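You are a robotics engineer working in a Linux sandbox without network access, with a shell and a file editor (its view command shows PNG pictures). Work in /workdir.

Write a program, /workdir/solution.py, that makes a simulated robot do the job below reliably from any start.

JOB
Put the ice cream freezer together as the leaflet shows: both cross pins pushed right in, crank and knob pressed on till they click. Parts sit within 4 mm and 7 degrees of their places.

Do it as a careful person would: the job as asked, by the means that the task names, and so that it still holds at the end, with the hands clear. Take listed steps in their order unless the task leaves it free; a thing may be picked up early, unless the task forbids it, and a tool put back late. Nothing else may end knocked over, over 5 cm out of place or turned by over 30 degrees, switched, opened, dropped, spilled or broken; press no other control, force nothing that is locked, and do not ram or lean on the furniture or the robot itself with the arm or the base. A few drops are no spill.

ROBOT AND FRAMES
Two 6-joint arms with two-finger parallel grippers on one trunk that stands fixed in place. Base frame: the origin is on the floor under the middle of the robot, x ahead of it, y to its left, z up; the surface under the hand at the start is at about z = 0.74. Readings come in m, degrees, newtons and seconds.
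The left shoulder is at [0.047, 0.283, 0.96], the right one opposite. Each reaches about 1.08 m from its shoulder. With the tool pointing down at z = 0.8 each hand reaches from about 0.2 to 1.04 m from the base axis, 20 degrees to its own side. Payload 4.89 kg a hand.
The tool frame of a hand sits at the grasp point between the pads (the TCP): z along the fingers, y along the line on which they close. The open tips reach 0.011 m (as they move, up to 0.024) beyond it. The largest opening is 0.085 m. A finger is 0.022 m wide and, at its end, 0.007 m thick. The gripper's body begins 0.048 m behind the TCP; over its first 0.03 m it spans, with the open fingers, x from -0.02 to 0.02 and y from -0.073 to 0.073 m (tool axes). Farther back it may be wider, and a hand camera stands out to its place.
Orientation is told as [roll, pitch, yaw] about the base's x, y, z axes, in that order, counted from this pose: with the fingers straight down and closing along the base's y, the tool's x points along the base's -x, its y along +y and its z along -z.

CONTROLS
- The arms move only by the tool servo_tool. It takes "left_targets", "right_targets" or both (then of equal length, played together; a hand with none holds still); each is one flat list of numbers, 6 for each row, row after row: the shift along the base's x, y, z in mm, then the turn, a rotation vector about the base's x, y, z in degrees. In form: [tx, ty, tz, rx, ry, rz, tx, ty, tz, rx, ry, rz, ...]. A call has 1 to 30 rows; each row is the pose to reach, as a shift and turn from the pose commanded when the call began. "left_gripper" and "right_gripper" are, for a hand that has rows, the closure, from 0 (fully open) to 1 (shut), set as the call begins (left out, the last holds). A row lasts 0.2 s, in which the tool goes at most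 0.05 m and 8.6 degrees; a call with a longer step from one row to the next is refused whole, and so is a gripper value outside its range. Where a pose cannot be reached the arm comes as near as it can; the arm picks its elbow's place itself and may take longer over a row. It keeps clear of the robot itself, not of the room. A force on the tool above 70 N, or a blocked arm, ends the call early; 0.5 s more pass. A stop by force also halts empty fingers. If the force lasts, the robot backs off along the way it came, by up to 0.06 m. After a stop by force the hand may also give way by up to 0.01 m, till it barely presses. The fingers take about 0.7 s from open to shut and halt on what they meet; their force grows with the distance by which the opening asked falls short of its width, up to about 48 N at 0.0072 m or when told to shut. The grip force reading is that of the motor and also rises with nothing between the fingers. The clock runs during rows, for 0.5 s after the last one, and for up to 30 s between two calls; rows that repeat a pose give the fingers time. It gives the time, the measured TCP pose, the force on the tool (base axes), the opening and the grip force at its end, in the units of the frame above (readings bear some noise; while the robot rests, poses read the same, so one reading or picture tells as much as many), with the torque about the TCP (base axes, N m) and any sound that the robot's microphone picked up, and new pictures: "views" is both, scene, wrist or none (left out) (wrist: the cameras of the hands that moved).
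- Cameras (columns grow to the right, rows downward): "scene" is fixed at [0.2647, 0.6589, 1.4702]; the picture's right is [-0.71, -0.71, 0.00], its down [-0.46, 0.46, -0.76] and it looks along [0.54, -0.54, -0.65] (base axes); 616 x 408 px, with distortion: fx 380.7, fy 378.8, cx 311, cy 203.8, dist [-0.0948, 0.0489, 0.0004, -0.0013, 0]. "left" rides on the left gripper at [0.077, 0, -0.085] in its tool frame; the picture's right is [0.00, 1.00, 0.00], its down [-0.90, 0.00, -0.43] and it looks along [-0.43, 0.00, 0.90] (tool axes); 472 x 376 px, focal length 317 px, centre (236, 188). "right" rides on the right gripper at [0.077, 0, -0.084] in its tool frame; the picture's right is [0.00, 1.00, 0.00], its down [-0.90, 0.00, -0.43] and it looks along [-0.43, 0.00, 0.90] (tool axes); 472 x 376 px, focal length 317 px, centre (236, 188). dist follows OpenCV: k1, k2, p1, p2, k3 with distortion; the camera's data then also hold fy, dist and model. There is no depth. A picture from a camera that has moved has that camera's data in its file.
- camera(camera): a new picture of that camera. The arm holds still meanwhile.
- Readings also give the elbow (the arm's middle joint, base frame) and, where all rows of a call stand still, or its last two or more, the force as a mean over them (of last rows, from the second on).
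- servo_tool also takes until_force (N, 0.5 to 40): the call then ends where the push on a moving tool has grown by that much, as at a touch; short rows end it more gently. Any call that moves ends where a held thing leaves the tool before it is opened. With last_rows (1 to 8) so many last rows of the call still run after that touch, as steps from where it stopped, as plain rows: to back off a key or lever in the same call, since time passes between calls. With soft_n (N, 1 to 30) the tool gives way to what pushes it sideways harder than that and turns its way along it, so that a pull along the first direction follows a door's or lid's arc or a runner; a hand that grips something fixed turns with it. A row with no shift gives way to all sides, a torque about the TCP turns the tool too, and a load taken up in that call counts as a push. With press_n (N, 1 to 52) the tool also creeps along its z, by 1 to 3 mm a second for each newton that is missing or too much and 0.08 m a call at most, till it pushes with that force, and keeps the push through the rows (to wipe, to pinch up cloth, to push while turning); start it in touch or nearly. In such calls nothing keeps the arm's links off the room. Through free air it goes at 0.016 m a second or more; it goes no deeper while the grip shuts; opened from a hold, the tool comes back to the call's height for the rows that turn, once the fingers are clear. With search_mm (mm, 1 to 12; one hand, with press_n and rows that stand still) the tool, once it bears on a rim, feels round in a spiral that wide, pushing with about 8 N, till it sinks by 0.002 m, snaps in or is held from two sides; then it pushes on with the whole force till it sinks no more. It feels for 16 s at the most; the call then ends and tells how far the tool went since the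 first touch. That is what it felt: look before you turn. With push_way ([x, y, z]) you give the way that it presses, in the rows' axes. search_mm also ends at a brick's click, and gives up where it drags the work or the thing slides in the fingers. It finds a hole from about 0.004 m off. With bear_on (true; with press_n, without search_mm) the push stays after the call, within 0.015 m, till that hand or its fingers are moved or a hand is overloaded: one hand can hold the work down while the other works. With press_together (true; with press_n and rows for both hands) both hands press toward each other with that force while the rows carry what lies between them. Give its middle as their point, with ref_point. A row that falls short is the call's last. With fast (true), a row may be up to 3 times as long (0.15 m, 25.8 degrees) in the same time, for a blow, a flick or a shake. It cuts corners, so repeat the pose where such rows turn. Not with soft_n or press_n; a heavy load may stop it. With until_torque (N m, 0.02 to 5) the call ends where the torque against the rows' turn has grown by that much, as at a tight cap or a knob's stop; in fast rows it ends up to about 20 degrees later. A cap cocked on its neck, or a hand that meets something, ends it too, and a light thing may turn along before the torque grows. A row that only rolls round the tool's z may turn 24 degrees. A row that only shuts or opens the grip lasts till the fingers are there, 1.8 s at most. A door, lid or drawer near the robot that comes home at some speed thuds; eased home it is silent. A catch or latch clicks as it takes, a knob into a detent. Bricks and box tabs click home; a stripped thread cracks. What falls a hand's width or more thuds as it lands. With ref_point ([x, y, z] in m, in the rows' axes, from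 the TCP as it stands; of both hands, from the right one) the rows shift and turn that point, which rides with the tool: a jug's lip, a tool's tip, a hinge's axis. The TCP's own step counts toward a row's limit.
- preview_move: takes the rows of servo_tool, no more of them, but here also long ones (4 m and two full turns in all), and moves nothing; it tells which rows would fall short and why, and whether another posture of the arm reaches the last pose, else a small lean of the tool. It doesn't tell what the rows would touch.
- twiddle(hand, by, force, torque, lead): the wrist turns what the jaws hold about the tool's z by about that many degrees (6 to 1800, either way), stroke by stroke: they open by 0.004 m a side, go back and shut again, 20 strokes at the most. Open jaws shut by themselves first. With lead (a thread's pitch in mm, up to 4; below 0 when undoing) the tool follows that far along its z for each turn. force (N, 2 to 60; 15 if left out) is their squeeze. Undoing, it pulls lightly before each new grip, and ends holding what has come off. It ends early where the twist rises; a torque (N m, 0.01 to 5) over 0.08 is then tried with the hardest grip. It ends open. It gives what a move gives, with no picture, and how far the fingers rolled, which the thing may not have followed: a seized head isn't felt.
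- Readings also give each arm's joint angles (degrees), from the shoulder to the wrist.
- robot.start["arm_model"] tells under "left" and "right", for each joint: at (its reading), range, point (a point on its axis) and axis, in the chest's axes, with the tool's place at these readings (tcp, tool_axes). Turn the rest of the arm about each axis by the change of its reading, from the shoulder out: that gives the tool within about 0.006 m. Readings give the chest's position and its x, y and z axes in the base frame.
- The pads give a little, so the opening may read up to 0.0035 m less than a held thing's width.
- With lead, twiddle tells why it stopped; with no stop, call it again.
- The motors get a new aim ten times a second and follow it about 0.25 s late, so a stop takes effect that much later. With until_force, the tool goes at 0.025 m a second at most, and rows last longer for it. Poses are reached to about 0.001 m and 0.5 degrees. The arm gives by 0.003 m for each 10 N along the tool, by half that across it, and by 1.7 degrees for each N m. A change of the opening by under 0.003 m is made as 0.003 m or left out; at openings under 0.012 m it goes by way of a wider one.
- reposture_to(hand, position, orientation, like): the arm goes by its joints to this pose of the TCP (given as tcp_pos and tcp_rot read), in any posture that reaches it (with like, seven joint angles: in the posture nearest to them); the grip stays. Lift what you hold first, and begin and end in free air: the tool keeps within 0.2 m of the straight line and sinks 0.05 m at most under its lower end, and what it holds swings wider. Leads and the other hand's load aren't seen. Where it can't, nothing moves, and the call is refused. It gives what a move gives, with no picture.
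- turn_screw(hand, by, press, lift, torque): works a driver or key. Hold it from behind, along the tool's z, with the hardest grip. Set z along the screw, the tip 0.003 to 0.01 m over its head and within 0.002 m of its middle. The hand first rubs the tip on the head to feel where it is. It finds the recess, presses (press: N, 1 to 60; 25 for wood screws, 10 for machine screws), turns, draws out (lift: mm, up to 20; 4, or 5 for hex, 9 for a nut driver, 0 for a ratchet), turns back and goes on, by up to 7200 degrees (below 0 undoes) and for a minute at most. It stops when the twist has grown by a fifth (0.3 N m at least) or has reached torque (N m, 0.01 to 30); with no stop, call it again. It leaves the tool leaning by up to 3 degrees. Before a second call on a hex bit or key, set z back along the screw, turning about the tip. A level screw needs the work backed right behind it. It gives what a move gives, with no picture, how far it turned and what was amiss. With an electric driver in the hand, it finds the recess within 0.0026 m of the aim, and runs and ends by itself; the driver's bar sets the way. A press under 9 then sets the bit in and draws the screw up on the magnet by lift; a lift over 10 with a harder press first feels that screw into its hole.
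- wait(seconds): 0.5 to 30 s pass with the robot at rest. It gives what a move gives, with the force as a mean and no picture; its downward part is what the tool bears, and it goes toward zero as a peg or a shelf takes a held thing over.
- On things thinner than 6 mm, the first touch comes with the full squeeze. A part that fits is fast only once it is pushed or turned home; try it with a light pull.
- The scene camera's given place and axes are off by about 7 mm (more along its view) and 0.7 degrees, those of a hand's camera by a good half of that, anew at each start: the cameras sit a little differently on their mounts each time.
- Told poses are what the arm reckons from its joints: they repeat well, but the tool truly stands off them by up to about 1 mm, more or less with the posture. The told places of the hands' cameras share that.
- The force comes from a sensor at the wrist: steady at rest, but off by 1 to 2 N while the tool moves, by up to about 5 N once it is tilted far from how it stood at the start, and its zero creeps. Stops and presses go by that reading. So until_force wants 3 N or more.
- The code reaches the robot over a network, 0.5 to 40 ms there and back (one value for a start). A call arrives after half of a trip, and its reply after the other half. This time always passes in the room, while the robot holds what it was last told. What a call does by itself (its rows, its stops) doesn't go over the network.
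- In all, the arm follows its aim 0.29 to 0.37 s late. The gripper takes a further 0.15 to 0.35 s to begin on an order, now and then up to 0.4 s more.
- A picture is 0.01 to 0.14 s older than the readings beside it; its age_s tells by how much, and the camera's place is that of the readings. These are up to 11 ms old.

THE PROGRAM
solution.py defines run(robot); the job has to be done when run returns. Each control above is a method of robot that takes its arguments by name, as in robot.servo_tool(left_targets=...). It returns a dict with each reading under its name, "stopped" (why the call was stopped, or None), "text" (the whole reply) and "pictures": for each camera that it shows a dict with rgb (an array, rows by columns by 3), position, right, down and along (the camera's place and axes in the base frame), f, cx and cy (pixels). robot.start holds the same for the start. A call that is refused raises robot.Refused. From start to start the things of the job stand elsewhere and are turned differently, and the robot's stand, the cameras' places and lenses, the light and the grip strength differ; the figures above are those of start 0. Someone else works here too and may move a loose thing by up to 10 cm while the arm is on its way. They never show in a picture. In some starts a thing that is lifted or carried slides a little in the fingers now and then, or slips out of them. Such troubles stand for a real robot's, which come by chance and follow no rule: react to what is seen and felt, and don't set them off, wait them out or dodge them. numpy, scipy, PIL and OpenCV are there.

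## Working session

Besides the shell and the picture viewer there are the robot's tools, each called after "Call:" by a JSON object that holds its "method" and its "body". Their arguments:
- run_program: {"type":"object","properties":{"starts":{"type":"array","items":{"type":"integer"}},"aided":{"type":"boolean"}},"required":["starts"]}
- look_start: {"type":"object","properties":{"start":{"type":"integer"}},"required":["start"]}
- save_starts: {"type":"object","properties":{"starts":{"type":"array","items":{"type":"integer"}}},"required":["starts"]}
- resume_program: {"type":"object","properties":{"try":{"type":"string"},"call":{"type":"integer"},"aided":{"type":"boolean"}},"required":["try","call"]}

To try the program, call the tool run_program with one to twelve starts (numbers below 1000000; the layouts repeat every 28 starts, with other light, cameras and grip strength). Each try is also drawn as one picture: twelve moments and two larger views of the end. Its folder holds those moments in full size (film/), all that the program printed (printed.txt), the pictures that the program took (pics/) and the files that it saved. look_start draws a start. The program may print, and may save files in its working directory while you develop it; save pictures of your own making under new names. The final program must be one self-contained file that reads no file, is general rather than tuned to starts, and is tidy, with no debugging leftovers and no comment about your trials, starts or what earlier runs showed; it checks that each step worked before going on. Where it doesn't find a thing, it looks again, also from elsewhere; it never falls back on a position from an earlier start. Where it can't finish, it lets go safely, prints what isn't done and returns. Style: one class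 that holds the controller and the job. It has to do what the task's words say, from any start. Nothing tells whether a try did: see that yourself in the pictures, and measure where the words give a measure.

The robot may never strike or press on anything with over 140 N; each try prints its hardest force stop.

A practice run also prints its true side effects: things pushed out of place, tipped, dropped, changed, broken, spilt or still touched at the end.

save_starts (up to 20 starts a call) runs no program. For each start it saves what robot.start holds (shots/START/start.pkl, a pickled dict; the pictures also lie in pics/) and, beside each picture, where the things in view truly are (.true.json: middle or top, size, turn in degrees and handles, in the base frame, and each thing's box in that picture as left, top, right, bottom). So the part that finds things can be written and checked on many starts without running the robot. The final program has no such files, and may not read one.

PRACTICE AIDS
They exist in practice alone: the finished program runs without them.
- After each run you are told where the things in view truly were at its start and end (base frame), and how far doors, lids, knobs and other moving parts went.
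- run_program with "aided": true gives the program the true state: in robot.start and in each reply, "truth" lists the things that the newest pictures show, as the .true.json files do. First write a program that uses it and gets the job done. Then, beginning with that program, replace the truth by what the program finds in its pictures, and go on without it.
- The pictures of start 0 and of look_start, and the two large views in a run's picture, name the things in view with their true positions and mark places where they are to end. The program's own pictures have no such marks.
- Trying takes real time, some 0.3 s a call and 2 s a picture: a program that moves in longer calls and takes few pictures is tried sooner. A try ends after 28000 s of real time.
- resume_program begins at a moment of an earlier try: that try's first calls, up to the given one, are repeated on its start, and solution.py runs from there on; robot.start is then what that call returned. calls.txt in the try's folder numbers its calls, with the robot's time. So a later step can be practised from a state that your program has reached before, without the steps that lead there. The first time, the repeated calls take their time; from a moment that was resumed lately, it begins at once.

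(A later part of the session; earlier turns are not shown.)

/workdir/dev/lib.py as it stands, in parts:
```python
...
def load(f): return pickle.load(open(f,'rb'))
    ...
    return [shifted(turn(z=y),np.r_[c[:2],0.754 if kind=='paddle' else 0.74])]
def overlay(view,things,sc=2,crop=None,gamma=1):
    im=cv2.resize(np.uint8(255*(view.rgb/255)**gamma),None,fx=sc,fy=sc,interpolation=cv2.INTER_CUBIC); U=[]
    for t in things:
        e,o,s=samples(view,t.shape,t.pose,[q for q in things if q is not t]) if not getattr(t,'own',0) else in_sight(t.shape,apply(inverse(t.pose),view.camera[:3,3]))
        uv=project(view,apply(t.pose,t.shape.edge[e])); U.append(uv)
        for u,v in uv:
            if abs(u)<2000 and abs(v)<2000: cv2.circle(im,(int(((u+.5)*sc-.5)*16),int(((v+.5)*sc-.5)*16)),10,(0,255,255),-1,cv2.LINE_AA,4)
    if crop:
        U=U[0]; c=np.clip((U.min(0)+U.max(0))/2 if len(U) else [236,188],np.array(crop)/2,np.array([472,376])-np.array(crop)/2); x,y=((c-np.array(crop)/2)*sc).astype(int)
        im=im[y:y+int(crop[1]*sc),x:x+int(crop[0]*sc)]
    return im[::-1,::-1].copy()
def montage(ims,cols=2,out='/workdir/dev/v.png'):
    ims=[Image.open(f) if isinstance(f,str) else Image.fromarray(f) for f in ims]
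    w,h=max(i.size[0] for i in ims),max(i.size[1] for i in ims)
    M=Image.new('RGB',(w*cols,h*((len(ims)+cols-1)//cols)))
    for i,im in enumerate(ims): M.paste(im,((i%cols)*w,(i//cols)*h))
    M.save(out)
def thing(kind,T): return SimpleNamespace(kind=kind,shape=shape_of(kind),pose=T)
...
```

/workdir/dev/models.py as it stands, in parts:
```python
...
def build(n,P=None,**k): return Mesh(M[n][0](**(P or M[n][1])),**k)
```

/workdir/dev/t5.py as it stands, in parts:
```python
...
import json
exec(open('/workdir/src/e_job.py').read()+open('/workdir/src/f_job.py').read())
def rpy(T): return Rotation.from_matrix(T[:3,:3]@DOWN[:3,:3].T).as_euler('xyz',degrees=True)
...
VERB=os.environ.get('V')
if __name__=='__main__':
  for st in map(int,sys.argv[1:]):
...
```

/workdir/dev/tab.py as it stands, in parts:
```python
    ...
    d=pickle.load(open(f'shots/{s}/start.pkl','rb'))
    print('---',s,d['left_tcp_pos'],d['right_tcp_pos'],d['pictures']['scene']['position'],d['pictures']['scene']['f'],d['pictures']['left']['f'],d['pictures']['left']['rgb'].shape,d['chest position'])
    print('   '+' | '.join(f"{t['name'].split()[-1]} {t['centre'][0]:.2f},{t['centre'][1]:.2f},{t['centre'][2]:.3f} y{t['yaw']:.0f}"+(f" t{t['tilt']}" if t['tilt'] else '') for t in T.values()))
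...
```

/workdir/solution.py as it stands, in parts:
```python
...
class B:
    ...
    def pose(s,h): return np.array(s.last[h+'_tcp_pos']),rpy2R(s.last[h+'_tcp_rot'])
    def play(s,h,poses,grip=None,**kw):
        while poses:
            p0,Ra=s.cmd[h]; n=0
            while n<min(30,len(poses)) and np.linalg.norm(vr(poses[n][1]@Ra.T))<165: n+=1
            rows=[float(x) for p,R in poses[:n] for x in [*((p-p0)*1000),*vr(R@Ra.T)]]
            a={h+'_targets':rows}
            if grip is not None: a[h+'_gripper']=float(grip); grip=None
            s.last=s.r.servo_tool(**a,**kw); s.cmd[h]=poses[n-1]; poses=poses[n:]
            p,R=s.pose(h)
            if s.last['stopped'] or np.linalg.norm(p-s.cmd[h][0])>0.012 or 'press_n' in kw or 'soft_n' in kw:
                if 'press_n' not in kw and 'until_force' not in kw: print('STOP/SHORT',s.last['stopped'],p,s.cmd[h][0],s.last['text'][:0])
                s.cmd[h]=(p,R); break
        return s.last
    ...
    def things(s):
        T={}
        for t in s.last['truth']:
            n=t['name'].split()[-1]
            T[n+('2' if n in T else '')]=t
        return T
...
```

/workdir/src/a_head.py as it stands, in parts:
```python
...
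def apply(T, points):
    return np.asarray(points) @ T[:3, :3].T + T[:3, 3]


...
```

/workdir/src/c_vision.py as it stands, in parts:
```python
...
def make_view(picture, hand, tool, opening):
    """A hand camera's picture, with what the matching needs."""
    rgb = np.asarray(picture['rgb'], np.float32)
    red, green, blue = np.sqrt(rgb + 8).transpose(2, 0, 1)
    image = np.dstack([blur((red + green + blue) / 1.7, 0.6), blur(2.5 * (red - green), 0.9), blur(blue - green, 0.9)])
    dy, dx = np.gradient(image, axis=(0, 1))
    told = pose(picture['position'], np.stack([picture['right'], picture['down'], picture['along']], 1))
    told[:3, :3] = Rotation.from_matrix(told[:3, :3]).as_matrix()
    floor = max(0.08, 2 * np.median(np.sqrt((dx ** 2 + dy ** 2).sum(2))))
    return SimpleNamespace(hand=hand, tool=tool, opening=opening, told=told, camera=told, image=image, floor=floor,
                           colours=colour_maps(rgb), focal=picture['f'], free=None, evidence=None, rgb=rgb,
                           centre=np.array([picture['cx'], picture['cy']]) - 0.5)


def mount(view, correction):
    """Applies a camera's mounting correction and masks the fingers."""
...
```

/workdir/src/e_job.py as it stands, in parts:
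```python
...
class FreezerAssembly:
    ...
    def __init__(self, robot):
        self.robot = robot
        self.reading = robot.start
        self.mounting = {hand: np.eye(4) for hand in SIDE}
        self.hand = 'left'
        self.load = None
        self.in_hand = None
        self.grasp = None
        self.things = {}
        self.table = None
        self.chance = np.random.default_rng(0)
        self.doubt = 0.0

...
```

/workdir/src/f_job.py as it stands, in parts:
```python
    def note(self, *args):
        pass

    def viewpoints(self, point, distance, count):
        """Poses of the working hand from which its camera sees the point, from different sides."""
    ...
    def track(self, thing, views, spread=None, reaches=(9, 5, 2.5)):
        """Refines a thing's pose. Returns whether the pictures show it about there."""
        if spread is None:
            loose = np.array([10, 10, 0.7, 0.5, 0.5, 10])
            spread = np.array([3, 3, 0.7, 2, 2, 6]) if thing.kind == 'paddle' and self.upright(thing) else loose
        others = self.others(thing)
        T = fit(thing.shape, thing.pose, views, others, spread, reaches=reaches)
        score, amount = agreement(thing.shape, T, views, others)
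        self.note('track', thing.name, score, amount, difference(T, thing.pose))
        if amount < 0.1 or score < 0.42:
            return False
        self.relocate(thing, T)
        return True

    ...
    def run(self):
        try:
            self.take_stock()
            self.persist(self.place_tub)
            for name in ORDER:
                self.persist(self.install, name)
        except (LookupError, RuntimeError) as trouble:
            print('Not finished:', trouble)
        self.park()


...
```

```bash
cd /workdir; cat > dev/wrap.py <<'E'


# ======== DEV WRAPPER ========
import pickle, time, traceback, os
np.set_printoptions(precision=2, suppress=True, linewidth=220)
LOG = open('log.txt', 'w')
def rpy(T): return Rotation.from_matrix(T[:3, :3] @ DOWN[:3, :3].T).as_euler('xyz', degrees=True)
def fmt(a):
    if isinstance(a, np.ndarray) and a.shape == (4, 4):
        return f'<{a[0,3]*1000:.1f} {a[1,3]*1000:.1f} {a[2,3]*1000:.1f} x{a[:3,0].round(2)} z{a[:3,2].round(2)}>'
    if isinstance(a, (float, np.floating)): return f'{a:.4g}'
    return str(a)
class Proxy:
    def __init__(s, r, n): s.r = r; s.n = n; s.start = r.start; s.Refused = r.Refused; s.job = None; s.truth = None; s.pics = 0; s.t = 0
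    def __getattr__(s, name):
        def call(**k):
            s.job.flush()
            out = getattr(s.r, name)(**k); s.n += 1; h = s.job.hand
            if 'truth' in out and out.get('pictures'): s.truth = out['truth']
            if name != 'camera':
                s.t = out['t']
                rows = len(k.get(h + '_targets', ())) // 6
                opts = {a: b for a, b in k.items() if 'targets' not in a}
                known = ('t', 'stopped', 'text', 'pictures', 'truth', 'stops so far', 'chest position', 'chest axes')
                extra = {a: b for a, b in out.items() if a not in known and not a.startswith(('left_', 'right_'))}
                LOG.write(f"   [{s.n}] t{out['t']:.0f} {h[0]} {name[:5]}{rows} {opts or ''} p{np.array(out[h+'_tcp_pos'])*1000} r{out[h+'_tcp_rot']} F{out.get(h+'_mean force', out[h+'_wrist_force'])} w{out[h+'_width']*1000:.1f} {out['stopped'] or ''} {extra or ''}\n")
            else: LOG.write(f'   [{s.n}] camera\n'); s.pics += 1
            LOG.flush()
            return out
        return call
class Dev(FreezerAssembly):
    def snapshot(s): return {n: (t.pose.copy(), t.fitted, t.lost) for n, t in s.things.items()}
    def flush(s):
        if s.records and 'after' not in s.records[-1]: s.records[-1]['after'] = s.snapshot()
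    def note(s, *a): LOG.write(' '.join(map(fmt, a)) + '\n'); LOG.flush()
    def look(s, *a, **k):
        v = super().look(*a, **k)
        s.records.append(dict(call=s.robot.n, k=s.robot.pics, hand=v.hand, tool=v.tool, opening=v.opening, told=v.told, mounting=s.mounting[v.hand].copy(),
                              focal=v.focal, centre=v.centre, before=s.snapshot(), load=s.load and s.load.name, truth=s.robot.truth))
        return v
    def compare(s, *names):
        for name in names:
            t = s.things[name]; c = apply(t.pose, t.shape.corners); c = (c.min(0) + c.max(0)) / 2
            cands = [q for q in s.robot.truth or [] if q['name'].split()[-1] == t.kind]
            if cands:
                q = min(cands, key=lambda q: np.linalg.norm(q['centre'] - c))
                s.note('  TRUTH', name, 'err', (c - q['centre']) * 1000, q['centre'], 'yaw', q['yaw'], 'tilt', q['tilt'], q.get('foot_top_z'))
    def track(s, thing, *a, **k):
        ok = super().track(thing, *a, **k); s.compare(thing.name); return ok
    def measure_load(s, *a, **k):
        r = super().measure_load(*a, **k); s.compare(s.load.name); return r
    def persist(s, step, *a):
        state = {k: v for k, v in vars(s).items() if k not in ('robot', 'reading', 'records', 'things', 'load', 'grasp')}
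        pickle.dump((state, s.snapshot(), s.robot.n), open(f'state_{s.robot.n}.pkl', 'wb'))
        s.note('=====', step.__name__, *a, 'call', s.robot.n, 'cpu', time.process_time())
        if STOP and STOP in a: raise LookupError('dev stop')
        def logged(*a):
            try: return step(*a)
            except Exception as e:
                s.note('!!!!', repr(e))
                if type(e) not in (RuntimeError, LookupError): traceback.print_exc()
                raise
        return super().persist(logged, *a)
    def take_stock(s):
        if not RESUME: return super().take_stock()
        state, snap, n = pickle.load(open(RESUME, 'rb')); vars(s).update(state); s.robot.n = n
        for name, (T, fitted, lost) in snap.items():
            s.add(name, T); s.things[name].fitted, s.things[name].lost = fitted, lost
def run(robot):
    p = Proxy(robot, 0); j = Dev(p); p.job = j; j.records = []
    try: j.run()
    finally:
        j.flush(); pickle.dump(j.records, open('records.pkl', 'wb'))
        print(f'calls {p.n} pics {p.pics} t {p.t:.0f} cpu {time.process_time():.0f}')
E
cat > build.py <<'E'
import glob,sys,re
src=[open(f).read().strip('\n') for f in sorted(glob.glob('/workdir/src/*.py'))]
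text=''
for s in src: text+=('' if not text else '\n\n' if s.startswith('    ') else '\n\n\n')+s
text+='\n'
a=dict(x.split('=') for x in sys.argv[2:])
if sys.argv[1]=='dev':
    text+=f"RESUME={a.get('resume') and '/workdir/'+a['resume']!r}\nSTOP={a.get('stop')!r}\n"+open('/workdir/dev/wrap.py').read()
else:
    text=text.replace('    def note(self, *args):\n        pass\n\n','')
    text=re.sub(r'^ *self\.note\(.*\)\n','',text,flags=re.M).replace(', rgb=rgb','')
compile(text,'solution.py','exec'); open('/workdir/solution.py','w').write(text); print(text.count('\n'),'lines')
E
cat > dev/show.py <<'E'
# show.py RUN call [call...] [after|before|raw] [crop=NAME:size] [sc=2] [cols=2] : overlays
from lib import *
def records(run):
    run=glob.glob(f'/workdir/runs/{run}')[0]; R=load(run+'/records.pkl')
    pics=[f for f in sorted(glob.glob(run+'/pics/*.png'),key=lambda f:int(os.path.basename(f).split('_')[0])) if 'scene' not in f]
    pics=pics[len(pics)-len(R):]
    for r,f in zip(R,pics): r['file']=f
    return {r['call']:r for r in R}
def view_of(r):
    T=r['told']; v=make_view(dict(rgb=np.array(Image.open(r['file']).convert('RGB')),position=T[:3,3],right=T[:3,0],down=T[:3,1],along=T[:3,2],f=r['focal'],cx=r['centre'][0]+.5,cy=r['centre'][1]+.5),r['hand'],r['tool'],r['opening'])
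    mount(v,r['mounting']); return v
def things_of(r,when='after'):
    out={}
    for n,(T,f,l) in r[when].items():
        if not l: out[n]=thing(n.split()[0],T); out[n].name=n; out[n].fitted=f
    return out
if __name__=='__main__':
    R=records(sys.argv[1]); o=dict(x.split('=') for x in sys.argv[2:] if '=' in x); ims=[]
    for c in [x for x in sys.argv[2:] if '=' not in x]:
        mode='raw' if c.endswith('r') else 'before' if c.endswith('b') else 'after'
        r=R[int(c.rstrip('rb'))]; v=view_of(r); th=things_of(r,'after' if mode=='raw' else mode); crop=None; L=list(th.values())
        if 'crop' in o:
            n,size=o['crop'].replace('_',' ').split(':'); L.sort(key=lambda t:t.name!=n); crop=(int(size),int(size))
        ims.append(overlay(v,L,float(o.get('sc',1.4)),crop,float(o.get('gamma',0.8)),mode!='raw'))
    montage(ims,min(len(ims),int(o.get('cols',2))))
E
python - <<'E'
s=open('/workdir/dev/lib.py').read()
s=s.replace("crop=None,gamma=1):","crop=None,gamma=1,draw=True):").replace("if abs(u)<2000 and","if draw and abs(u)<2000 and")
open('/workdir/dev/lib.py','w').write(s)
s=open('/workdir/src/f_job.py').read()
s=s.replace("""            self.persist(self.place_tub)
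            for name in ORDER:
                self.persist(self.install, name)""","""            if not self.things['can'].fitted:
                self.persist(self.place_tub)
            for name in ORDER:
                if not self.things[name].fitted:
                    self.persist(self.install, name)""")
open('/workdir/src/f_job.py','w').write(s)
E
python build.py dev
```

```text
1599 lines
```

Call:
{"method": "run_program", "body": {"starts": [2,9], "aided": true}}

```text
start 2: the program ran to its end; ended at 416 s after 269 calls; force stops 0; side effects: none; picture: runs/015_start2/film.png
truly, at the start (base frame, m): ice cream freezer tub middle [0.781, -0.045, 0.828], turned 5.0 degrees; cream can middle [0.694, 0.138, 0.798], turned -18.0 degrees; freezer dasher middle [0.994, 0.055, 0.831], turned -3.0 degrees; beech paddle middle [0.83, 0.33, 0.804], turned -84.0 degrees; beech paddle middle [0.886, 0.336, 0.804], turned -84.0 degrees; can lid middle [0.719, 0.355, 0.756], turned 112.0 degrees; crank frame middle [0.851, -0.392, 0.752], turned 7.0 degrees; cross pin middle [0.745, -0.177, 0.748], turned -64.0 degrees; cross pin middle [0.644, -0.2, 0.748], turned 61.0 degrees; freezer crank middle [0.866, -0.274, 0.756], turned -109.0 degrees; crank knob middle [0.667, -0.333, 0.753], turned 172.0 degrees
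truly, at the end (base frame, m): ice cream freezer tub middle [0.8, 0.009, 0.828], turned -90.0 degrees; cream can middle [0.8, 0.009, 0.812], turned 23.0 degrees; freezer dasher middle [0.8, 0.008, 0.849], turned -90.0 degrees; beech paddle middle [0.83, 0.33, 0.804], turned -84.0 degrees; beech paddle middle [0.81, 0.021, 0.858], turned -78.0 degrees; can lid middle [0.719, 0.355, 0.756], turned 112.0 degrees; crank frame middle [0.851, -0.392, 0.752], turned 7.0 degrees; cross pin middle [0.745, -0.177, 0.748], turned -64.0 degrees; cross pin middle [0.644, -0.2, 0.748], turned 61.0 degrees; freezer crank middle [0.866, -0.274, 0.756], turned -109.0 degrees; crank knob middle [0.667, -0.333, 0.753], turned 172.0 degrees
Trying again: the dasher does not go in
Trying again: the paddle 1 does not go in
Not finished: there is no place to put the paddle 1 down
calls 269 pics 50 t 416 cpu 39

start 9: the program ran to its end; ended at 253 s after 142 calls; force stops 0; side effects: none; picture: runs/015_start9/film.png
truly, at the start (base frame, m): ice cream freezer tub middle [0.829, -0.004, 0.828], turned 178.0 degrees; cream can middle [0.767, 0.271, 0.798], turned 5.0 degrees; freezer dasher middle [0.868, 0.159, 0.831], turned 154.0 degrees; beech paddle middle [0.869, 0.298, 0.804], turned -118.0 degrees; beech paddle middle [0.919, 0.272, 0.804], turned -118.0 degrees; can lid middle [0.766, 0.466, 0.756], turned -152.0 degrees; crank frame middle [0.925, -0.211, 0.752], turned -83.0 degrees; cross pin middle [0.655, -0.047, 0.748], turned 12.0 degrees; cross pin middle [0.677, -0.115, 0.748], turned 108.0 degrees; freezer crank middle [0.806, -0.209, 0.756], turned -105.0 degrees; crank knob middle [0.693, -0.227, 0.753], turned 120.0 degrees; paddle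 holder middle [0.894, 0.285, 0.758], turned -118.0 degrees
truly, at the end (base frame, m): ice cream freezer tub middle [0.791, 0.029, 0.828], turned -90.0 degrees; cream can middle [0.79, 0.029, 0.812], turned -46.0 degrees; freezer dasher middle [0.79, 0.029, 0.849], turned 89.0 degrees; beech paddle middle [0.869, 0.298, 0.804], turned -118.0 degrees; beech paddle middle [0.776, 0.019, 0.86], turned 85.0 degrees; can lid middle [0.766, 0.466, 0.756], turned -152.0 degrees; crank frame middle [0.925, -0.211, 0.752], turned -83.0 degrees; cross pin middle [0.655, -0.047, 0.748], turned 12.0 degrees; cross pin middle [0.677, -0.115, 0.748], turned 108.0 degrees; freezer crank middle [0.806, -0.209, 0.756], turned -105.0 degrees; crank knob middle [0.693, -0.227, 0.753], turned 120.0 degrees
Trying again: the arm fell short
Not finished: there is no place to put the paddle 1 down
calls 142 pics 34 t 253 cpu 37
```

```bash
cd /workdir; cut -c1-210 runs/015_start9/log.txt | sed -n '22,400p' | sed 's/left_gripper/g/; s/right_gripper/g/; s/the commanded pose is now the measured one//' | grep -v camera | head -170
```

```text
label -1.174
===== place_tub call 22 cpu 32.57
site [0.79 0.03] []
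plan tub 0 0.2104 right <768.1 -59.8 869.3 x[-0.66  0.73 -0.17] z[ 0.18 -0.07 -0.98]> <846.7 -29.3 870.3 x[-0.71 -0.69 -0.17] z[ 0.06  0.18 -0.98]>
   [23] t74 r servo21 {'g': 0.0} p[ 757.8  -55.1 1028.6] r[5.0, -9.5, -47.6] F[-0.8, 0.0, 0.2] w85.2  {"right joints allow a turn about the tool's z of": [100.0, -240.0]}
track tub 0.9025 0.7299 [-0.14  0.55  0.3   0.06 -0.03 -0.02]
  TRUTH tub err [-0.05 -0.6  -0.81] [0.829, -0.004, 0.828] yaw 178 tilt 0 [0.74, 0.916]
   [25] t76 r servo6 {'g': 0.5310668229777257} p[756.9 -55.4 928.3] r[4.8, -10.1, -47.5] F[-0.1, -0.2, 0.4] w39.6  {"right joints allow a turn about the tool's z of": [100.0, -240.0]}
track tub 0.7826 0.6941 [ 0.76  0.22  0.15  0.08 -0.02 -0.02]
  TRUTH tub err [ 0.64 -0.57 -0.66] [0.829, -0.004, 0.828] yaw 178 tilt 0 [0.74, 0.916]
track tub 0.8347 1.428 [-0.34 -0.14  0.04 -0.05  0.03 -0.  ]
  TRUTH tub err [ 0.39 -0.6  -0.62] [0.829, -0.004, 0.828] yaw 178 tilt 0 [0.74, 0.916]
   [27] t78 r servo3  p[762.4 -56.9 903.5] r[4.7, -10.0, -48.0] F[-0.4, 0.1, 0.2] w39.6  {"right joints allow a turn about the tool's z of": [100.0, -240.0]}
   [28] t79 r servo2  p[761.4 -57.  903.7] r[4.7, -10.0, -48.0] F[-0.2, 0.3, 0.4] w39.6  {"right joints allow a turn about the tool's z of": [100.0, -240.0]}
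   [29] t80 r servo2  p[762.5 -56.8 904.7] r[4.7, -10.0, -48.0] F[-0.4, -0.2, 0.0] w39.6  {"right joints allow a turn about the tool's z of": [100.0, -240.0]}
   [30] t81 r servo2  p[762.4 -56.8 903.8] r[4.7, -10.0, -48.0] F[-0.4, -0.1, 0.4] w39.6  {"right joints allow a turn about the tool's z of": [100.0, -240.0]}
   [31] t83 r servo3 {'until_force': 5} p[767.5 -59.8 869.7] r[4.7, -10.0, -47.5] F[-0.3, -0.5, 0.5] w39.6  {"right joints allow a turn about the tool's z of": [110.0, -240.0]}
   [32] t84 r servo2  p[768.6 -59.6 869.8] r[4.7, -10.0, -47.5] F[-0.1, 0.1, 0.6] w39.6  {"right joints allow a turn about the tool's z of": [100.0, -240.0]}
   [33] t85 r servo2  p[768.3 -58.5 869.7] r[4.7, -10.0, -47.5] F[-0.3, -0.1, 0.0] w39.6  {"right joints allow a turn about the tool's z of": [100.0, -240.0]}
   [34] t86 r servo2  p[768.6 -59.4 869.7] r[4.7, -10.0, -47.5] F[-0.4, -0.2, 0.3] w39.6  {"right joints allow a turn about the tool's z of": [110.0, -240.0]}
   [35] t88 r servo4 {'g': 1.0} p[768.3 -59.5 869.5] r[4.7, -10.3, -47.5] F[-0.15, 0.11, 0.34] w9.6  {"right joints allow a turn about the tool's z of": [110.0, -240.0]}
closed 0.0096 0.01 [-0.15  0.11  0.34]
   [36] t91 r servo5  p[767.7 -60.1 899.4] r[4.8, -9.9, -47.5] F[0.1, -0.1, -10.3] w10.0  {"right joints allow a turn about the tool's z of": [110.0, -240.0]}
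load tub 0.6373 [-0.12 -0.13  0.12  0.43  0.18 -0.1 ]
  TRUTH tub err [ 1.12 -0.38 -0.15] [0.828, -0.005, 0.857] yaw 178 tilt 0 [0.768, 0.946]
   [38] t96 r servo17  p[847.5 -28.5 901.1] r[5.1, -11.1, 44.2] F[-0.7, 0.3, -9.8] w10.0  {"right joints allow a turn about the tool's z of": [200.0, -140.0]}
load tub 0.6327 [ 0.71  0.83 -0.2  -0.19  0.22  0.31]
  TRUTH tub err [-0.89 -0.08 -0.6 ] [0.791, 0.031, 0.86] yaw -90 tilt 1 [0.77, 0.95]
   [40] t98 r servo2  p[847.4 -29.5 881.7] r[5.1, -10.5, 44.1] F[0.0, -0.5, -9.8] w10.0  {"right joints allow a turn about the tool's z of": [200.0, -140.0]}
   [41] t99 r servo2  p[847.4 -29.8 881.7] r[5.1, -10.5, 44.1] F[0.2, -0.1, -9.9] w10.0  {"right joints allow a turn about the tool's z of": [200.0, -140.0]}
   [42] t100 r servo2  p[847.9 -29.5 882.3] r[5.1, -10.5, 44.1] F[-0.3, 0.0, -10.0] w10.0  {"right joints allow a turn about the tool's z of": [200.0, -140.0]}
   [43] t102 r servo2 {'until_force': 8} p[848.2 -29.8 869.5] r[5.6, -10.5, 44.5] F[-1.0, 0.4, -8.0] w10.0 stopped in row 2 (right hand): the force on the tool changed by as much as was asked; the commanded pos
set [-1.05  0.25  0.41  0.35  0.65  0.08] [-1.   0.4 -8. ]
   [44] t104 r servo4 {'g': 0.5310668229777257} p[847.9 -29.7 869.4] r[5.5, -10.3, 44.6] F[-0.06, 0.32, -1.25] w39.6  {"right joints allow a turn about the tool's z of": [200.0, -140.0]}
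   [45] t105 r servo5  p[844.4 -41.4 928.5] r[5.5, -10.4, 44.6] F[0.0, 0.2, 0.4] w39.6  {"right joints allow a turn about the tool's z of": [200.0, -140.0]}
track tub 0.8283 0.7147 [-0.39  0.13 -0.95 -0.06  0.21  0.4 ]
  TRUTH tub err [-0.9   1.31 -1.  ] [0.791, 0.029, 0.828] yaw -90 tilt 0 [0.74, 0.916]
site [0.79 0.03] []
===== install can call 46 cpu 33.67
plan can 0 0.03136 left <767.4 270.1 843.0 x[-1.   -0.08  0.  ] z[-0.  0. -1.]> <790.0 30.3 856.9 x[-0.71  0.7   0.  ] z[-0. -0. -1.]>
   [47] t112 r servo23 {'g': 0.0} p[ 421.  -600.1 1120.2] r[0.1, -0.1, 0.1] F[-0.1, 0.3, 0.1] w85.2  {"right joints allow a turn about the tool's z of": [220.0, -130.0]}
   [48] t116 l servo16 {'g': 0.0} p[ 767.7  270.1 1003.2] r[0.2, 0.2, 4.6] F[-0.6, -0.1, 0.4] w85.2  {"left joints allow a turn about the tool's z of": [180.0, -170.0]}
track can 0.8864 0.9949 [-0.1  -0.44 -0.32 -0.07 -0.02 -0.63]
  TRUTH can err [ 0.23 -1.24 -1.22] [0.767, 0.271, 0.798] yaw 5 tilt 0 [0.74, 0.856]
   [50] t118 l servo6 {'g': 0.0} p[766.9 269.6 902.5] r[-0.3, 0.0, 4.1] F[-0.2, 0.6, 0.7] w85.2  {"left joints allow a turn about the tool's z of": [180.0, -170.0]}
track can 0.9107 1 [ 0.28  0.24  0.3  -0.08  0.07  0.78]
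  TRUTH can err [ 0.59 -0.91 -0.91] [0.767, 0.271, 0.798] yaw 5 tilt 0 [0.74, 0.856]
track can 0.8904 2 [-0.15 -0.07  0.09 -0.01  0.02 -0.02]
  TRUTH can err [ 0.46 -0.97 -0.82] [0.767, 0.271, 0.798] yaw 5 tilt 0 [0.74, 0.856]
   [52] t119 l servo3  p[767.5 270.3 878.3] r[0.2, 0.1, 4.6] F[-0.5, 0.1, 0.7] w85.2  {"left joints allow a turn about the tool's z of": [180.0, -170.0]}
   [53] t120 l servo2  p[767.5 270.3 878.5] r[0.2, 0.1, 4.6] F[-0.2, 0.4, 0.9] w85.2  {"left joints allow a turn about the tool's z of": [180.0, -170.0]}
   [54] t121 l servo2  p[767.5 270.4 877.5] r[0.2, 0.1, 4.6] F[0.1, 0.0, 0.7] w85.2  {"left joints allow a turn about the tool's z of": [180.0, -170.0]}
   [55] t122 l servo2  p[767.7 269.6 878.3] r[0.2, 0.1, 4.6] F[-0.2, 0.4, 0.4] w85.2  {"left joints allow a turn about the tool's z of": [180.0, -170.0]}
   [56] t124 l servo3 {'until_force': 5} p[767.5 270.2 842.7] r[-0.3, 0.0, 4.6] F[-0.3, 0.1, 0.3] w85.2  {"left joints allow a turn about the tool's z of": [180.0, -170.0]}
   [57] t126 l servo2  p[767.6 270.2 842.8] r[-0.3, 0.0, 4.6] F[-0.3, 0.0, 0.6] w85.2  {"left joints allow a turn about the tool's z of": [180.0, -170.0]}
   [58] t128 l servo4 {'g': 1.0} p[767.8 270.3 843.5] r[-0.3, 0.0, 4.6] F[-0.27, -0.02, 0.64] w78.0  {"left joints allow a turn about the tool's z of": [180.0, -170.0]}
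closed 0.078 0.078 [-0.27 -0.02  0.64]
   [59] t129 l servo5  p[767.7 270.3 873.6] r[-0.3, 0.0, 4.6] F[0.1, -0.4, -1.4] w78.0  {"left joints allow a turn about the tool's z of": [180.0, -170.0]}
load can 0.9096 [-0.31 -0.25  0.02 -0.04  0.01 -0.37]
  TRUTH can err [ 0.66 -1.01 -0.75] [0.767, 0.271, 0.828] yaw 5 tilt 0 [0.77, 0.886]
   [61] t134 l servo20  p[790.1  30.4 997.4] r[-0.2, -0.1, -44.8] F[-0.2, -0.1, -0.8] w78.0  {"left joints allow a turn about the tool's z of": [140.0, -200.0]}
load can 0.9053 [ 0.25  0.57 -0.12 -0.   -0.06  0.19]
  TRUTH can err [ 0.21 -0.23 -0.83] [0.79, 0.031, 0.952] yaw -44 tilt 0 [0.894, 1.01]
track tub 0.8088 0.5812 [ 0.63 -1.08 -0.12  0.05 -0.06 -0.1 ]
  TRUTH tub err [-0.41  0.08 -1.13] [0.791, 0.029, 0.828] yaw -90 tilt 0 [0.74, 0.916]
   [63] t135 l servo2  p[790.1  28.3 996.8] r[-0.2, 0.0, -44.8] F[-0.3, 0.3, -1.0] w78.0  {"left joints allow a turn about the tool's z of": [140.0, -200.0]}
   [64] t136 l servo2  p[790.2  28.4 997. ] r[-0.2, 0.0, -44.8] F[-0.5, 0.3, -1.0] w78.0  {"left joints allow a turn about the tool's z of": [140.0, -200.0]}
   [65] t137 l servo2  p[789.9  29.5 997.8] r[-0.2, 0.0, -44.8] F[-0.2, 0.1, -1.0] w78.0  {"left joints allow a turn about the tool's z of": [140.0, -200.0]}
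   [66] t142 l servo6 {'until_force': 5} p[790.6  28.9 917.5] r[-0.2, 0.0, -45.3] F[-0.2, -0.1, -0.5] w78.0  {"left joints allow a turn about the tool's z of": [140.0, -200.0]}
load can 0.9044 [-0.1  -0.17 -0.38  0.05 -0.06 -0.07]
  TRUTH can err [ 0.62 -0.91 -0.35] [0.79, 0.03, 0.872] yaw -45 tilt 0 [0.814, 0.93]
track tub 0.8006 0.4588 [ 0.16 -0.16  0.05 -0.14 -0.04 -0.16]
  TRUTH tub err [-0.35  0.32 -0.98] [0.791, 0.029, 0.828] yaw -90 tilt 0 [0.74, 0.916]
   [68] t143 l servo2  p[791.   28.5 916.7] r[-0.2, 0.0, -45.3] F[-0.2, -0.2, -0.8] w78.0  {"left joints allow a turn about the tool's z of": [140.0, -200.0]}
   [69] t144 l servo2  p[791.   28.5 916.8] r[-0.2, 0.0, -45.3] F[-0.2, 0.1, -0.7] w78.0  {"left joints allow a turn about the tool's z of": [140.0, -200.0]}
   [70] t145 l servo2  p[789.8  28.7 917.1] r[-0.2, 0.0, -45.3] F[0.3, 0.0, -1.0] w78.0  {"left joints allow a turn about the tool's z of": [140.0, -200.0]}
   [71] t148 l servo5 {'until_force': 6} p[790.6  28.9 857.8] r[-0.6, -0.2, -45.3] F[0.0, -0.5, 1.1] w78.0 stopped in row 5 (left hand): the force on the tool changed by as much as was asked; the commanded pose
insert can 0.9646 [ 0.  -0.5  1.1] stopped in row 5 (left hand): the force on the tool changed by as much as was asked; the commanded pose now lies on the row's line, as far along as the tool got
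   [72] t150 l servo4 {'g': 0.0} p[790.6  28.9 857.8] r[-0.6, -0.2, -45.3] F[0.06, -0.25, 0.56] w85.2  {"left joints allow a turn about the tool's z of": [140.0, -200.0]}
   [73] t152 l servo6  p[790.4  30.  917.7] r[-0.6, -0.2, -45.3] F[-0.3, 0.3, 0.0] w85.2  {"left joints allow a turn about the tool's z of": [140.0, -200.0]}
   [74] t153 l servo2 {'g': 0.0} p[790.5  29.9 917.5] r[-0.6, -0.2, -45.3] F[-0.28, 0.25, -0.15] w85.2  {"left joints allow a turn about the tool's z of": [140.0, -200.0]}
track can 0.9168 1 [-0.54  1.15 -0.31  0.68 -0.02 -0.01]
  TRUTH can err [-0.06  0.21 -0.36] [0.79, 0.029, 0.812] yaw -45 tilt 0 [0.754, 0.87]
===== install dasher call 75 cpu 34.6
plan dasher 0 -0.006576 left <866.2 157.3 914.4 x[-0.93 -0.32 -0.17] z[ 0.16  0.06 -0.98]> <788.2 31.8 932.2 x[-0.7   0.69 -0.17] z[ 0.12 -0.13 -0.98]>
   [76] t157 l servo16 {'g': 0.0} p[ 857.4  154.3 1073.7] r[-0.3, -10.1, 19.1] F[0.5, -0.1, 0.3] w85.2  {"left joints allow a turn about the tool's z of": [200.0, -140.0]}
track dasher 0.865 0.9808 [ 0.18 -0.39  0.77  0.02  0.03 -0.16]
  TRUTH dasher err [ 0.79 -1.39 -0.12] [0.868, 0.159, 0.831] yaw 154 tilt 0 [0.74, 0.922]
   [78] t159 l servo6 {'g': 0.5334114888628372} p[856.3 153.6 974.3] r[0.1, -9.7, 18.4] F[0.3, 0.0, 0.4] w40.0  {"left joints allow a turn about the tool's z of": [200.0, -140.0]}
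track dasher 0.7905 0.9555 [-0.23  0.07  0.22 -0.09 -0.09  0.02]
  TRUTH dasher err [ 0.56 -1.31  0.09] [0.868, 0.159, 0.831] yaw 154 tilt 0 [0.74, 0.922]
track dasher 0.8261 1.936 [ 0.02 -0.06  0.25  0.01 -0.02  0.01]
  TRUTH dasher err [ 0.59 -1.37  0.34] [0.868, 0.159, 0.831] yaw 154 tilt 0 [0.74, 0.922]
   [80] t161 l servo3  p[860.1 155.  950.3] r[0.1, -10.3, 18.9] F[0.3, 0.0, 0.2] w40.0  {"left joints allow a turn about the tool's z of": [200.0, -140.0]}
   [81] t163 l servo3 {'until_force': 5} p[866.1 157.3 915.7] r[-0.4, -9.7, 19.0] F[0.3, 0.2, 0.6] w40.0  {"left joints allow a turn about the tool's z of": [200.0, -140.0]}
   [82] t165 l servo4 {'g': 1.0} p[866.  157.4 915.7] r[-0.2, -9.8, 19.0] F[-0.03, 0.44, 0.71] w9.6  {"left joints allow a turn about the tool's z of": [200.0, -140.0]}
closed 0.0096 0.0098 [-0.03  0.44  0.71]
   [83] t167 l servo5  p[866.1 156.4 945.7] r[-0.4, -9.7, 19.0] F[0.2, 0.6, -1.6] w9.6  {"left joints allow a turn about the tool's z of": [200.0, -140.0]}
load dasher 0.8008 [ 0.03 -0.18  0.49  0.06 -0.21  0.19]
  TRUTH dasher err [ 0.2  -0.85 -0.21] [0.869, 0.157, 0.861] yaw 154 tilt 0 [0.77, 0.952]
   [85] t172 l servo23  p[ 788.2   32.1 1060.8] r[0.0, -9.7, -44.6] F[0.2, 0.2, -0.6] w9.6  {"left joints allow a turn about the tool's z of": [140.0, -200.0]}
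load dasher 0.7532 [ 0.93  0.49 -0.79  0.04 -0.1   0.04]
  TRUTH dasher err [-0.07 -0.11  0.55] [0.79, 0.031, 0.976] yaw 90 tilt 0 [0.885, 1.067]
track tub 0.8837 0.6988 [-0.23  0.2   0.08  0.04  0.03  0.27]
  TRUTH tub err [-0.51  0.39 -0.93] [0.791, 0.029, 0.828] yaw -90 tilt 0 [0.74, 0.916]
track can 0.9174 0.7084 [-0.27  0.42 -0.16  0.08  0.09 -0.05]
  TRUTH can err [-0.44  0.69 -0.44] [0.79, 0.029, 0.812] yaw -45 tilt 0 [0.754, 0.87]
   [87] t173 l servo2  p[ 787.3   31.6 1060.1] r[0.0, -9.7, -44.6] F[0.2, 0.0, -0.7] w9.6  {"left joints allow a turn about the tool's z of": [140.0, -200.0]}
   [88] t174 l servo2  p[ 787.6   30.8 1060.5] r[0.0, -9.7, -44.6] F[-0.1, 0.0, -1.2] w9.6  {"left joints allow a turn about the tool's z of": [140.0, -200.0]}
   [89] t176 l servo2  p[ 787.6   30.8 1060.5] r[0.0, -9.7, -44.6] F[0.1, 0.1, -0.8] w9.6  {"left joints allow a turn about the tool's z of": [140.0, -200.0]}
   [90] t177 l servo2 {'until_force': 5} p[ 788.4   31.8 1053.7] r[-0.4, -9.4, -44.0] F[0.4, 0.2, -0.6] w9.6  {"left joints allow a turn about the tool's z of": [140.0, -200.0]}
load dasher 0.7425 [-0.58 -0.02 -0.19  0.09 -0.02  0.01]
  TRUTH dasher err [-1.09 -0.21  0.66] [0.79, 0.03, 0.969] yaw 91 tilt 0 [0.878, 1.06]
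track tub 0.9114 0.7104 [ 0.14 -0.35  0.1   0.07 -0.03 -0.09]
  TRUTH tub err [-0.44 -0.15 -0.85] [0.791, 0.029, 0.828] yaw -90 tilt 0 [0.74, 0.916]
track can 0.8253 0.7289 [-0.14  0.08 -0.16  0.01  0.13  0.04]
  TRUTH can err [-0.35  0.32 -0.49] [0.79, 0.029, 0.812] yaw -45 tilt 0 [0.754, 0.87]
   [92] t178 l servo2  p[ 788.5   31.7 1054.2] r[-0.4, -9.4, -44.0] F[0.2, 0.1, -0.8] w9.6  {"left joints allow a turn about the tool's z of": [140.0, -200.0]}
   [93] t179 l servo2  p[ 788.5   31.7 1054.2] r[-0.4, -9.4, -44.0] F[0.1, 0.4, -0.6] w9.6  {"left joints allow a turn about the tool's z of": [140.0, -200.0]}
   [94] t180 l servo2  p[ 789.7   32.3 1054.3] r[-0.4, -9.4, -44.0] F[0.4, 0.2, -0.8] w9.6  {"left joints allow a turn about the tool's z of": [140.0, -200.0]}
   [95] t186 l servo8 {'until_force': 6} p[788.3  30.8 933.5] r[0.0, -9.8, -44.1] F[-0.3, 0.3, 1.0] w9.6 stopped in row 8 (left hand): the force on the tool changed by as much as was asked; the commanded pose n
insert dasher 1.413 [-0.3  0.3  1. ] stopped in row 8 (left hand): the force on the tool changed by as much as was asked; the commanded pose now lies on the row's line, as far along as the tool got
   [96] t188 l servo4 {'g': 0.7913247362250879} p[788.4  30.8 933.5] r[0.0, -9.8, -44.0] F[0.19, 0.09, 0.74] w17.6  {"left joints allow a turn about the tool's z of": [140.0, -200.0]}
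   [97] t190 l servo6  p[781.2  38.2 992.3] r[0.0, -9.8, -44.0] F[0.2, 0.2, 0.2] w17.6  {"left joints allow a turn about the tool's z of": [140.0, -200.0]}
   [98] t192 l servo2 {'g': 0.0} p[781.1  38.1 992.4] r[0.0, -9.8, -44.0] F[0.19, 0.02, 0.3] w85.2  {"left joints allow a turn about the tool's z of": [140.0, -200.0]}
track dasher 0.7566 0.6733 [-0.74  0.26 -1.45  0.7   0.5   0.44]
  TRUTH dasher err [-0.11 -0.05 -1.  ] [0.79, 0.029, 0.849] yaw 91 tilt 0 [0.758, 0.94]
===== install paddle 1 call 99 cpu 35.68
plan paddle 1 0 3.584 left <919.5 271.3 863.6 x[-0.46 -0.89 -0.  ] z[-0.  0. -1.]> <790.9 5.0 873.4 x[-0.02  1.    0.01] z[-0.01  0.01 -1.  ]>
   [100] t197 l servo19 {'g': 0.0} p[ 906.2  271.3 1022.9] r[0.2, 0.0, 62.7] F[0.0, -0.4, 0.3] w85.2  {"left joints allow a turn about the tool's z of": [230.0, -110.0]}
track paddle 1 0.8251 0.7778 [-0.43  0.01 -0.02 -0.1   0.26 -2.22]
  TRUTH paddle 1 err [ 0.15 -0.51 -1.91] [0.919, 0.272, 0.804] yaw -118 tilt 0 [0.754, 0.854]
   [102] t199 l servo6 {'g': 0.671746776084408} p[920. 271. 924.] r[0.5, 0.3, 59.9] F[0.0, 0.1, 0.4] w28.0  {"left joints allow a turn about the tool's z of": [230.0, -110.0]}
track paddle 1 0.992 0.813 [ 0.13 -0.15 -0.05 -0.67  0.07  2.58]
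  TRUTH paddle 1 err [ 0.33 -0.06 -1.95] [0.919, 0.272, 0.804] yaw -118 tilt 0 [0.754, 0.854]
track paddle 1 0.95 1.591 [-0.03 -0.16  0.1   0.1  -0.02 -0.88]
  TRUTH paddle 1 err [ 0.29 -0.31 -1.86] [0.919, 0.272, 0.804] yaw -118 tilt 0 [0.754, 0.854]
   [104] t200 l servo3  p[920.8 272.4 898.9] r[0.1, 0.6, 61.9] F[-0.4, -0.2, 0.6] w28.0  {"left joints allow a turn about the tool's z of": [230.0, -110.0]}
   [105] t201 l servo2  p[919.8 273.2 898.6] r[0.1, 0.6, 61.9] F[-0.3, 0.0, 0.3] w28.0  {"left joints allow a turn about the tool's z of": [230.0, -110.0]}
   [106] t202 l servo2  p[920.  272.  898.4] r[0.1, 0.6, 61.9] F[-0.2, 0.2, 0.6] w28.0  {"left joints allow a turn about the tool's z of": [230.0, -110.0]}
   [107] t203 l servo2  p[920.7 272.9 898.5] r[0.1, 0.6, 61.9] F[0.3, -0.2, 0.6] w28.0  {"left joints allow a turn about the tool's z of": [230.0, -110.0]}
   [108] t206 l servo3 {'until_force': 5} p[919.6 272.4 863.8] r[0.1, 0.6, 61.9] F[0.0, -0.1, 0.8] w28.0  {"left joints allow a turn about the tool's z of": [230.0, -110.0]}
   [109] t207 l servo2  p[919.6 272.4 863.9] r[0.1, 0.6, 61.9] F[0.2, 0.0, 0.7] w28.0  {"left joints allow a turn about the tool's z of": [230.0, -110.0]}
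   [110] t208 l servo2  p[919.6 271.9 863.8] r[0.1, 0.6, 61.9] F[-0.4, -0.2, 0.4] w28.0  {"left joints allow a turn about the tool's z of": [230.0, -110.0]}
   [111] t209 l servo2  p[920.2 272.5 862.9] r[0.1, 0.6, 61.9] F[-0.4, -0.2, 0.5] w28.0  {"left joints allow a turn about the tool's z of": [230.0, -110.0]}
   [112] t211 l servo4 {'g': 1.0} p[920.1 272.4 863. ] r[0.1, 0.6, 62.4] F[-0.45, -0.1, 0.44] w6.0  {"left joints allow a turn about the tool's z of": [230.0, -110.0]}
closed 0.006 0.006 [-0.45 -0.1   0.44]
   [113] t213 l servo5  p[920.2 272.3 892.9] r[0.1, 0.6, 62.4] F[0.0, -0.2, -0.1] w6.0  {"left joints allow a turn about the tool's z of": [230.0, -110.0]}
load paddle 1 0.9636 [-1.48 -0.2   1.57 -0.31 -0.28 -2.49]
  TRUTH paddle 1 err [ 1.35  0.97 -3.55] [0.919, 0.272, 0.834] yaw -118 tilt 0 [0.784, 0.884]
   [115] t220 l servo30  p[ 788.5    6.7 1064.7] r[-0.7, 0.7, -91.3] F[-0.4, 0.2, 0.1] w6.0  {"left joints allow a turn about the tool's z of": [100.0, -240.0]}
   [116] t221 l servo4  p[791.2   6.6 994.8] r[-0.7, 0.7, -91.2] F[-0.4, 0.1, 0.6] w6.0  {"left joints allow a turn about the tool's z of": [100.0, -240.0]}
load paddle 1 0.9721 [ 0.63  0.54 -0.47 -0.36  4.35 -0.36]
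  TRUTH paddle 1 err [ 0.38  1.93 -3.02] [0.791, 0.008, 0.936] yaw 89 tilt 1 [0.886, 0.986]
track tub 0.9863 0.4377 [ 0.31  0.83 -0.14  0.22 -0.11  0.01]
  TRUTH tub err [-0.37  0.06 -0.93] [0.791, 0.029, 0.828] yaw -90 tilt 0 [0.74, 0.916]
track dasher 0.8146 0.8407 [ 0.03 -0.35  0.35 -0.47 -0.2  -0.11]
  TRUTH dasher err [ 0.18  0.47 -0.69] [0.79, 0.029, 0.849] yaw 91 tilt 0 [0.758, 0.94]
   [118] t222 l servo2  p[790.4   7.8 994. ] r[-0.7, -4.2, -91.8] F[-0.3, -0.4, 0.4] w6.0  {"left joints allow a turn about the tool's z of": [100.0, -240.0]}
   [119] t223 l servo2  p[790.4   7.7 994. ] r[-0.7, -4.2, -91.8] F[-0.1, -0.1, 0.3] w6.0  {"left joints allow a turn about the tool's z of": [100.0, -240.0]}
   [120] t224 l servo2  p[790.4   7.7 994. ] r[-0.7, -4.2, -91.8] F[-0.3, -0.4, 0.5] w6.0  {"left joints allow a turn about the tool's z of": [100.0, -240.0]}
   [121] t227 l servo3 {'until_force': 5} p[790.5   8.8 961.6] r[-0.7, -4.2, -91.3] F[-0.1, -0.2, 0.6] w6.0  {"left joints allow a turn about the tool's z of": [100.0, -240.0]}
load paddle 1 0.7645 [ 0.32  0.07 -0.12 -0.18  1.47  0.28]
  TRUTH paddle 1 err [ 0.82  3.27 -3.17] [0.79, 0.005, 0.903] yaw 89 tilt 5 [0.852, 0.953]
track tub 0.9878 0.3944 [ 0.22 -0.11  0.01 -0.06 -0.08  0.09]
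  TRUTH tub err [-0.34  0.12 -0.94] [0.791, 0.029, 0.828] yaw -90 tilt 0 [0.74, 0.916]
track dasher 0.8054 0.7548 [-0.16  0.22  0.49 -0.04  0.07 -0.13]
  TRUTH dasher err [ 0.22  0.6  -0.17] [0.79, 0.029, 0.849] yaw 91 tilt 0 [0.758, 0.94]
   [123] t228 l servo2  p[790.9   8.5 961.2] r[-0.9, -5.1, -91.3] F[-0.2, 0.9, 0.3] w6.0  {"left joints allow a turn about the tool's z of": [100.0, -240.0]}
   [124] t229 l servo2  p[790.3   7.4 961.3] r[-0.8, -5.1, -91.3] F[0.4, 1.2, 0.5] w6.0  {"left joints allow a turn about the tool's z of": [100.0, -240.0]}
```

```bash
cd /workdir; cat > solution.py <<'E'
import numpy as np
np.set_printoptions(precision=2,suppress=True,linewidth=200)
def run(robot):
    r=robot.start; cmd=np.zeros(6); p0=np.r_[np.array(r['right_tcp_pos'])*1000,r['right_tcp_rot']]
    f=open('log.txt','w')
    def mv(*rows,**k):
        nonlocal cmd
        r=robot.servo_tool(right_targets=[float(x) for t in rows for x in np.array(t)-cmd],**k); cmd=np.array(rows[-1],float)
        p=np.r_[np.array(r['right_tcp_pos'])*1000,r['right_tcp_rot']]-p0
        print(len(rows),cmd,'err',p-cmd,file=f)
    print('small',file=f)
    for k in range(1,11): mv([0.25*k,0,0,0,0,0])
    for k in range(1,7): mv([2.5,0.25*k,0.1*k,0,0,0.15*k])
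    print('long',file=f)
    rng=np.random.default_rng(0)
    for k in range(6): mv(np.r_[rng.uniform(-8,8,3),rng.uniform(-2,2,3)])
    print('long hold',file=f)
    for k in range(6): t=np.r_[rng.uniform(-8,8,3),rng.uniform(-2,2,3)]; mv(t,t,t)
    print('vertical with small side',file=f)
    for k in range(8): t=np.r_[rng.uniform(-.6,.6,2),5*(k%2),rng.uniform(-.3,.3,3)]; mv(t)
    print('until',file=f)
    for k in range(8): t=np.r_[rng.uniform(-.6,.6,2),15*(k%2),0,0,0]; mv(t,until_force=5)
    print('back and in',file=f)
    for k in range(8): t=np.r_[rng.uniform(-.6,.6,3),rng.uniform(-.3,.3,3)]; mv(t+[0,0,4,0,0,2],t)
    f.close()
E
```

```text
(no output)
```

Call:
{"method": "run_program", "body": {"starts": [0]}}

```text
start 0: the program ran to its end; ended at 54 s after 52 calls; force stops 0; side effects: none; picture: runs/016_start0/film.png
truly, at the start (base frame, m): ice cream freezer tub middle [1.026, 0.148, 0.828], turned 56.0 degrees; cream can middle [0.715, 0.322, 0.798], turned -132.0 degrees; freezer dasher middle [0.758, 0.118, 0.831], turned -166.0 degrees; beech paddle middle [0.909, 0.378, 0.804], turned -80.0 degrees; beech paddle middle [0.965, 0.388, 0.804], turned -80.0 degrees; can lid middle [0.67, 0.475, 0.756], turned 10.0 degrees; crank frame middle [0.923, -0.14, 0.752], turned -99.0 degrees; cross pin middle [0.688, -0.102, 0.748], turned -168.0 degrees; cross pin middle [0.811, -0.056, 0.748], turned 111.0 degrees; freezer crank middle [0.845, -0.241, 0.752], turned 97.0 degrees; crank knob middle [0.779, -0.315, 0.753], turned 3.0 degrees
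truly, at the end (base frame, m): ice cream freezer tub middle [1.026, 0.148, 0.828], turned 56.0 degrees; cream can middle [0.715, 0.322, 0.798], turned -132.0 degrees; freezer dasher middle [0.758, 0.118, 0.831], turned -166.0 degrees; beech paddle middle [0.909, 0.378, 0.804], turned -80.0 degrees; beech paddle middle [0.965, 0.388, 0.804], turned -80.0 degrees; can lid middle [0.67, 0.475, 0.756], turned 10.0 degrees; crank frame middle [0.923, -0.14, 0.752], turned -99.0 degrees; cross pin middle [0.688, -0.102, 0.748], turned -168.0 degrees; cross pin middle [0.811, -0.056, 0.748], turned 111.0 degrees; freezer crank middle [0.845, -0.241, 0.752], turned 97.0 degrees; crank knob middle [0.779, -0.315, 0.753], turned 3.0 degrees
```

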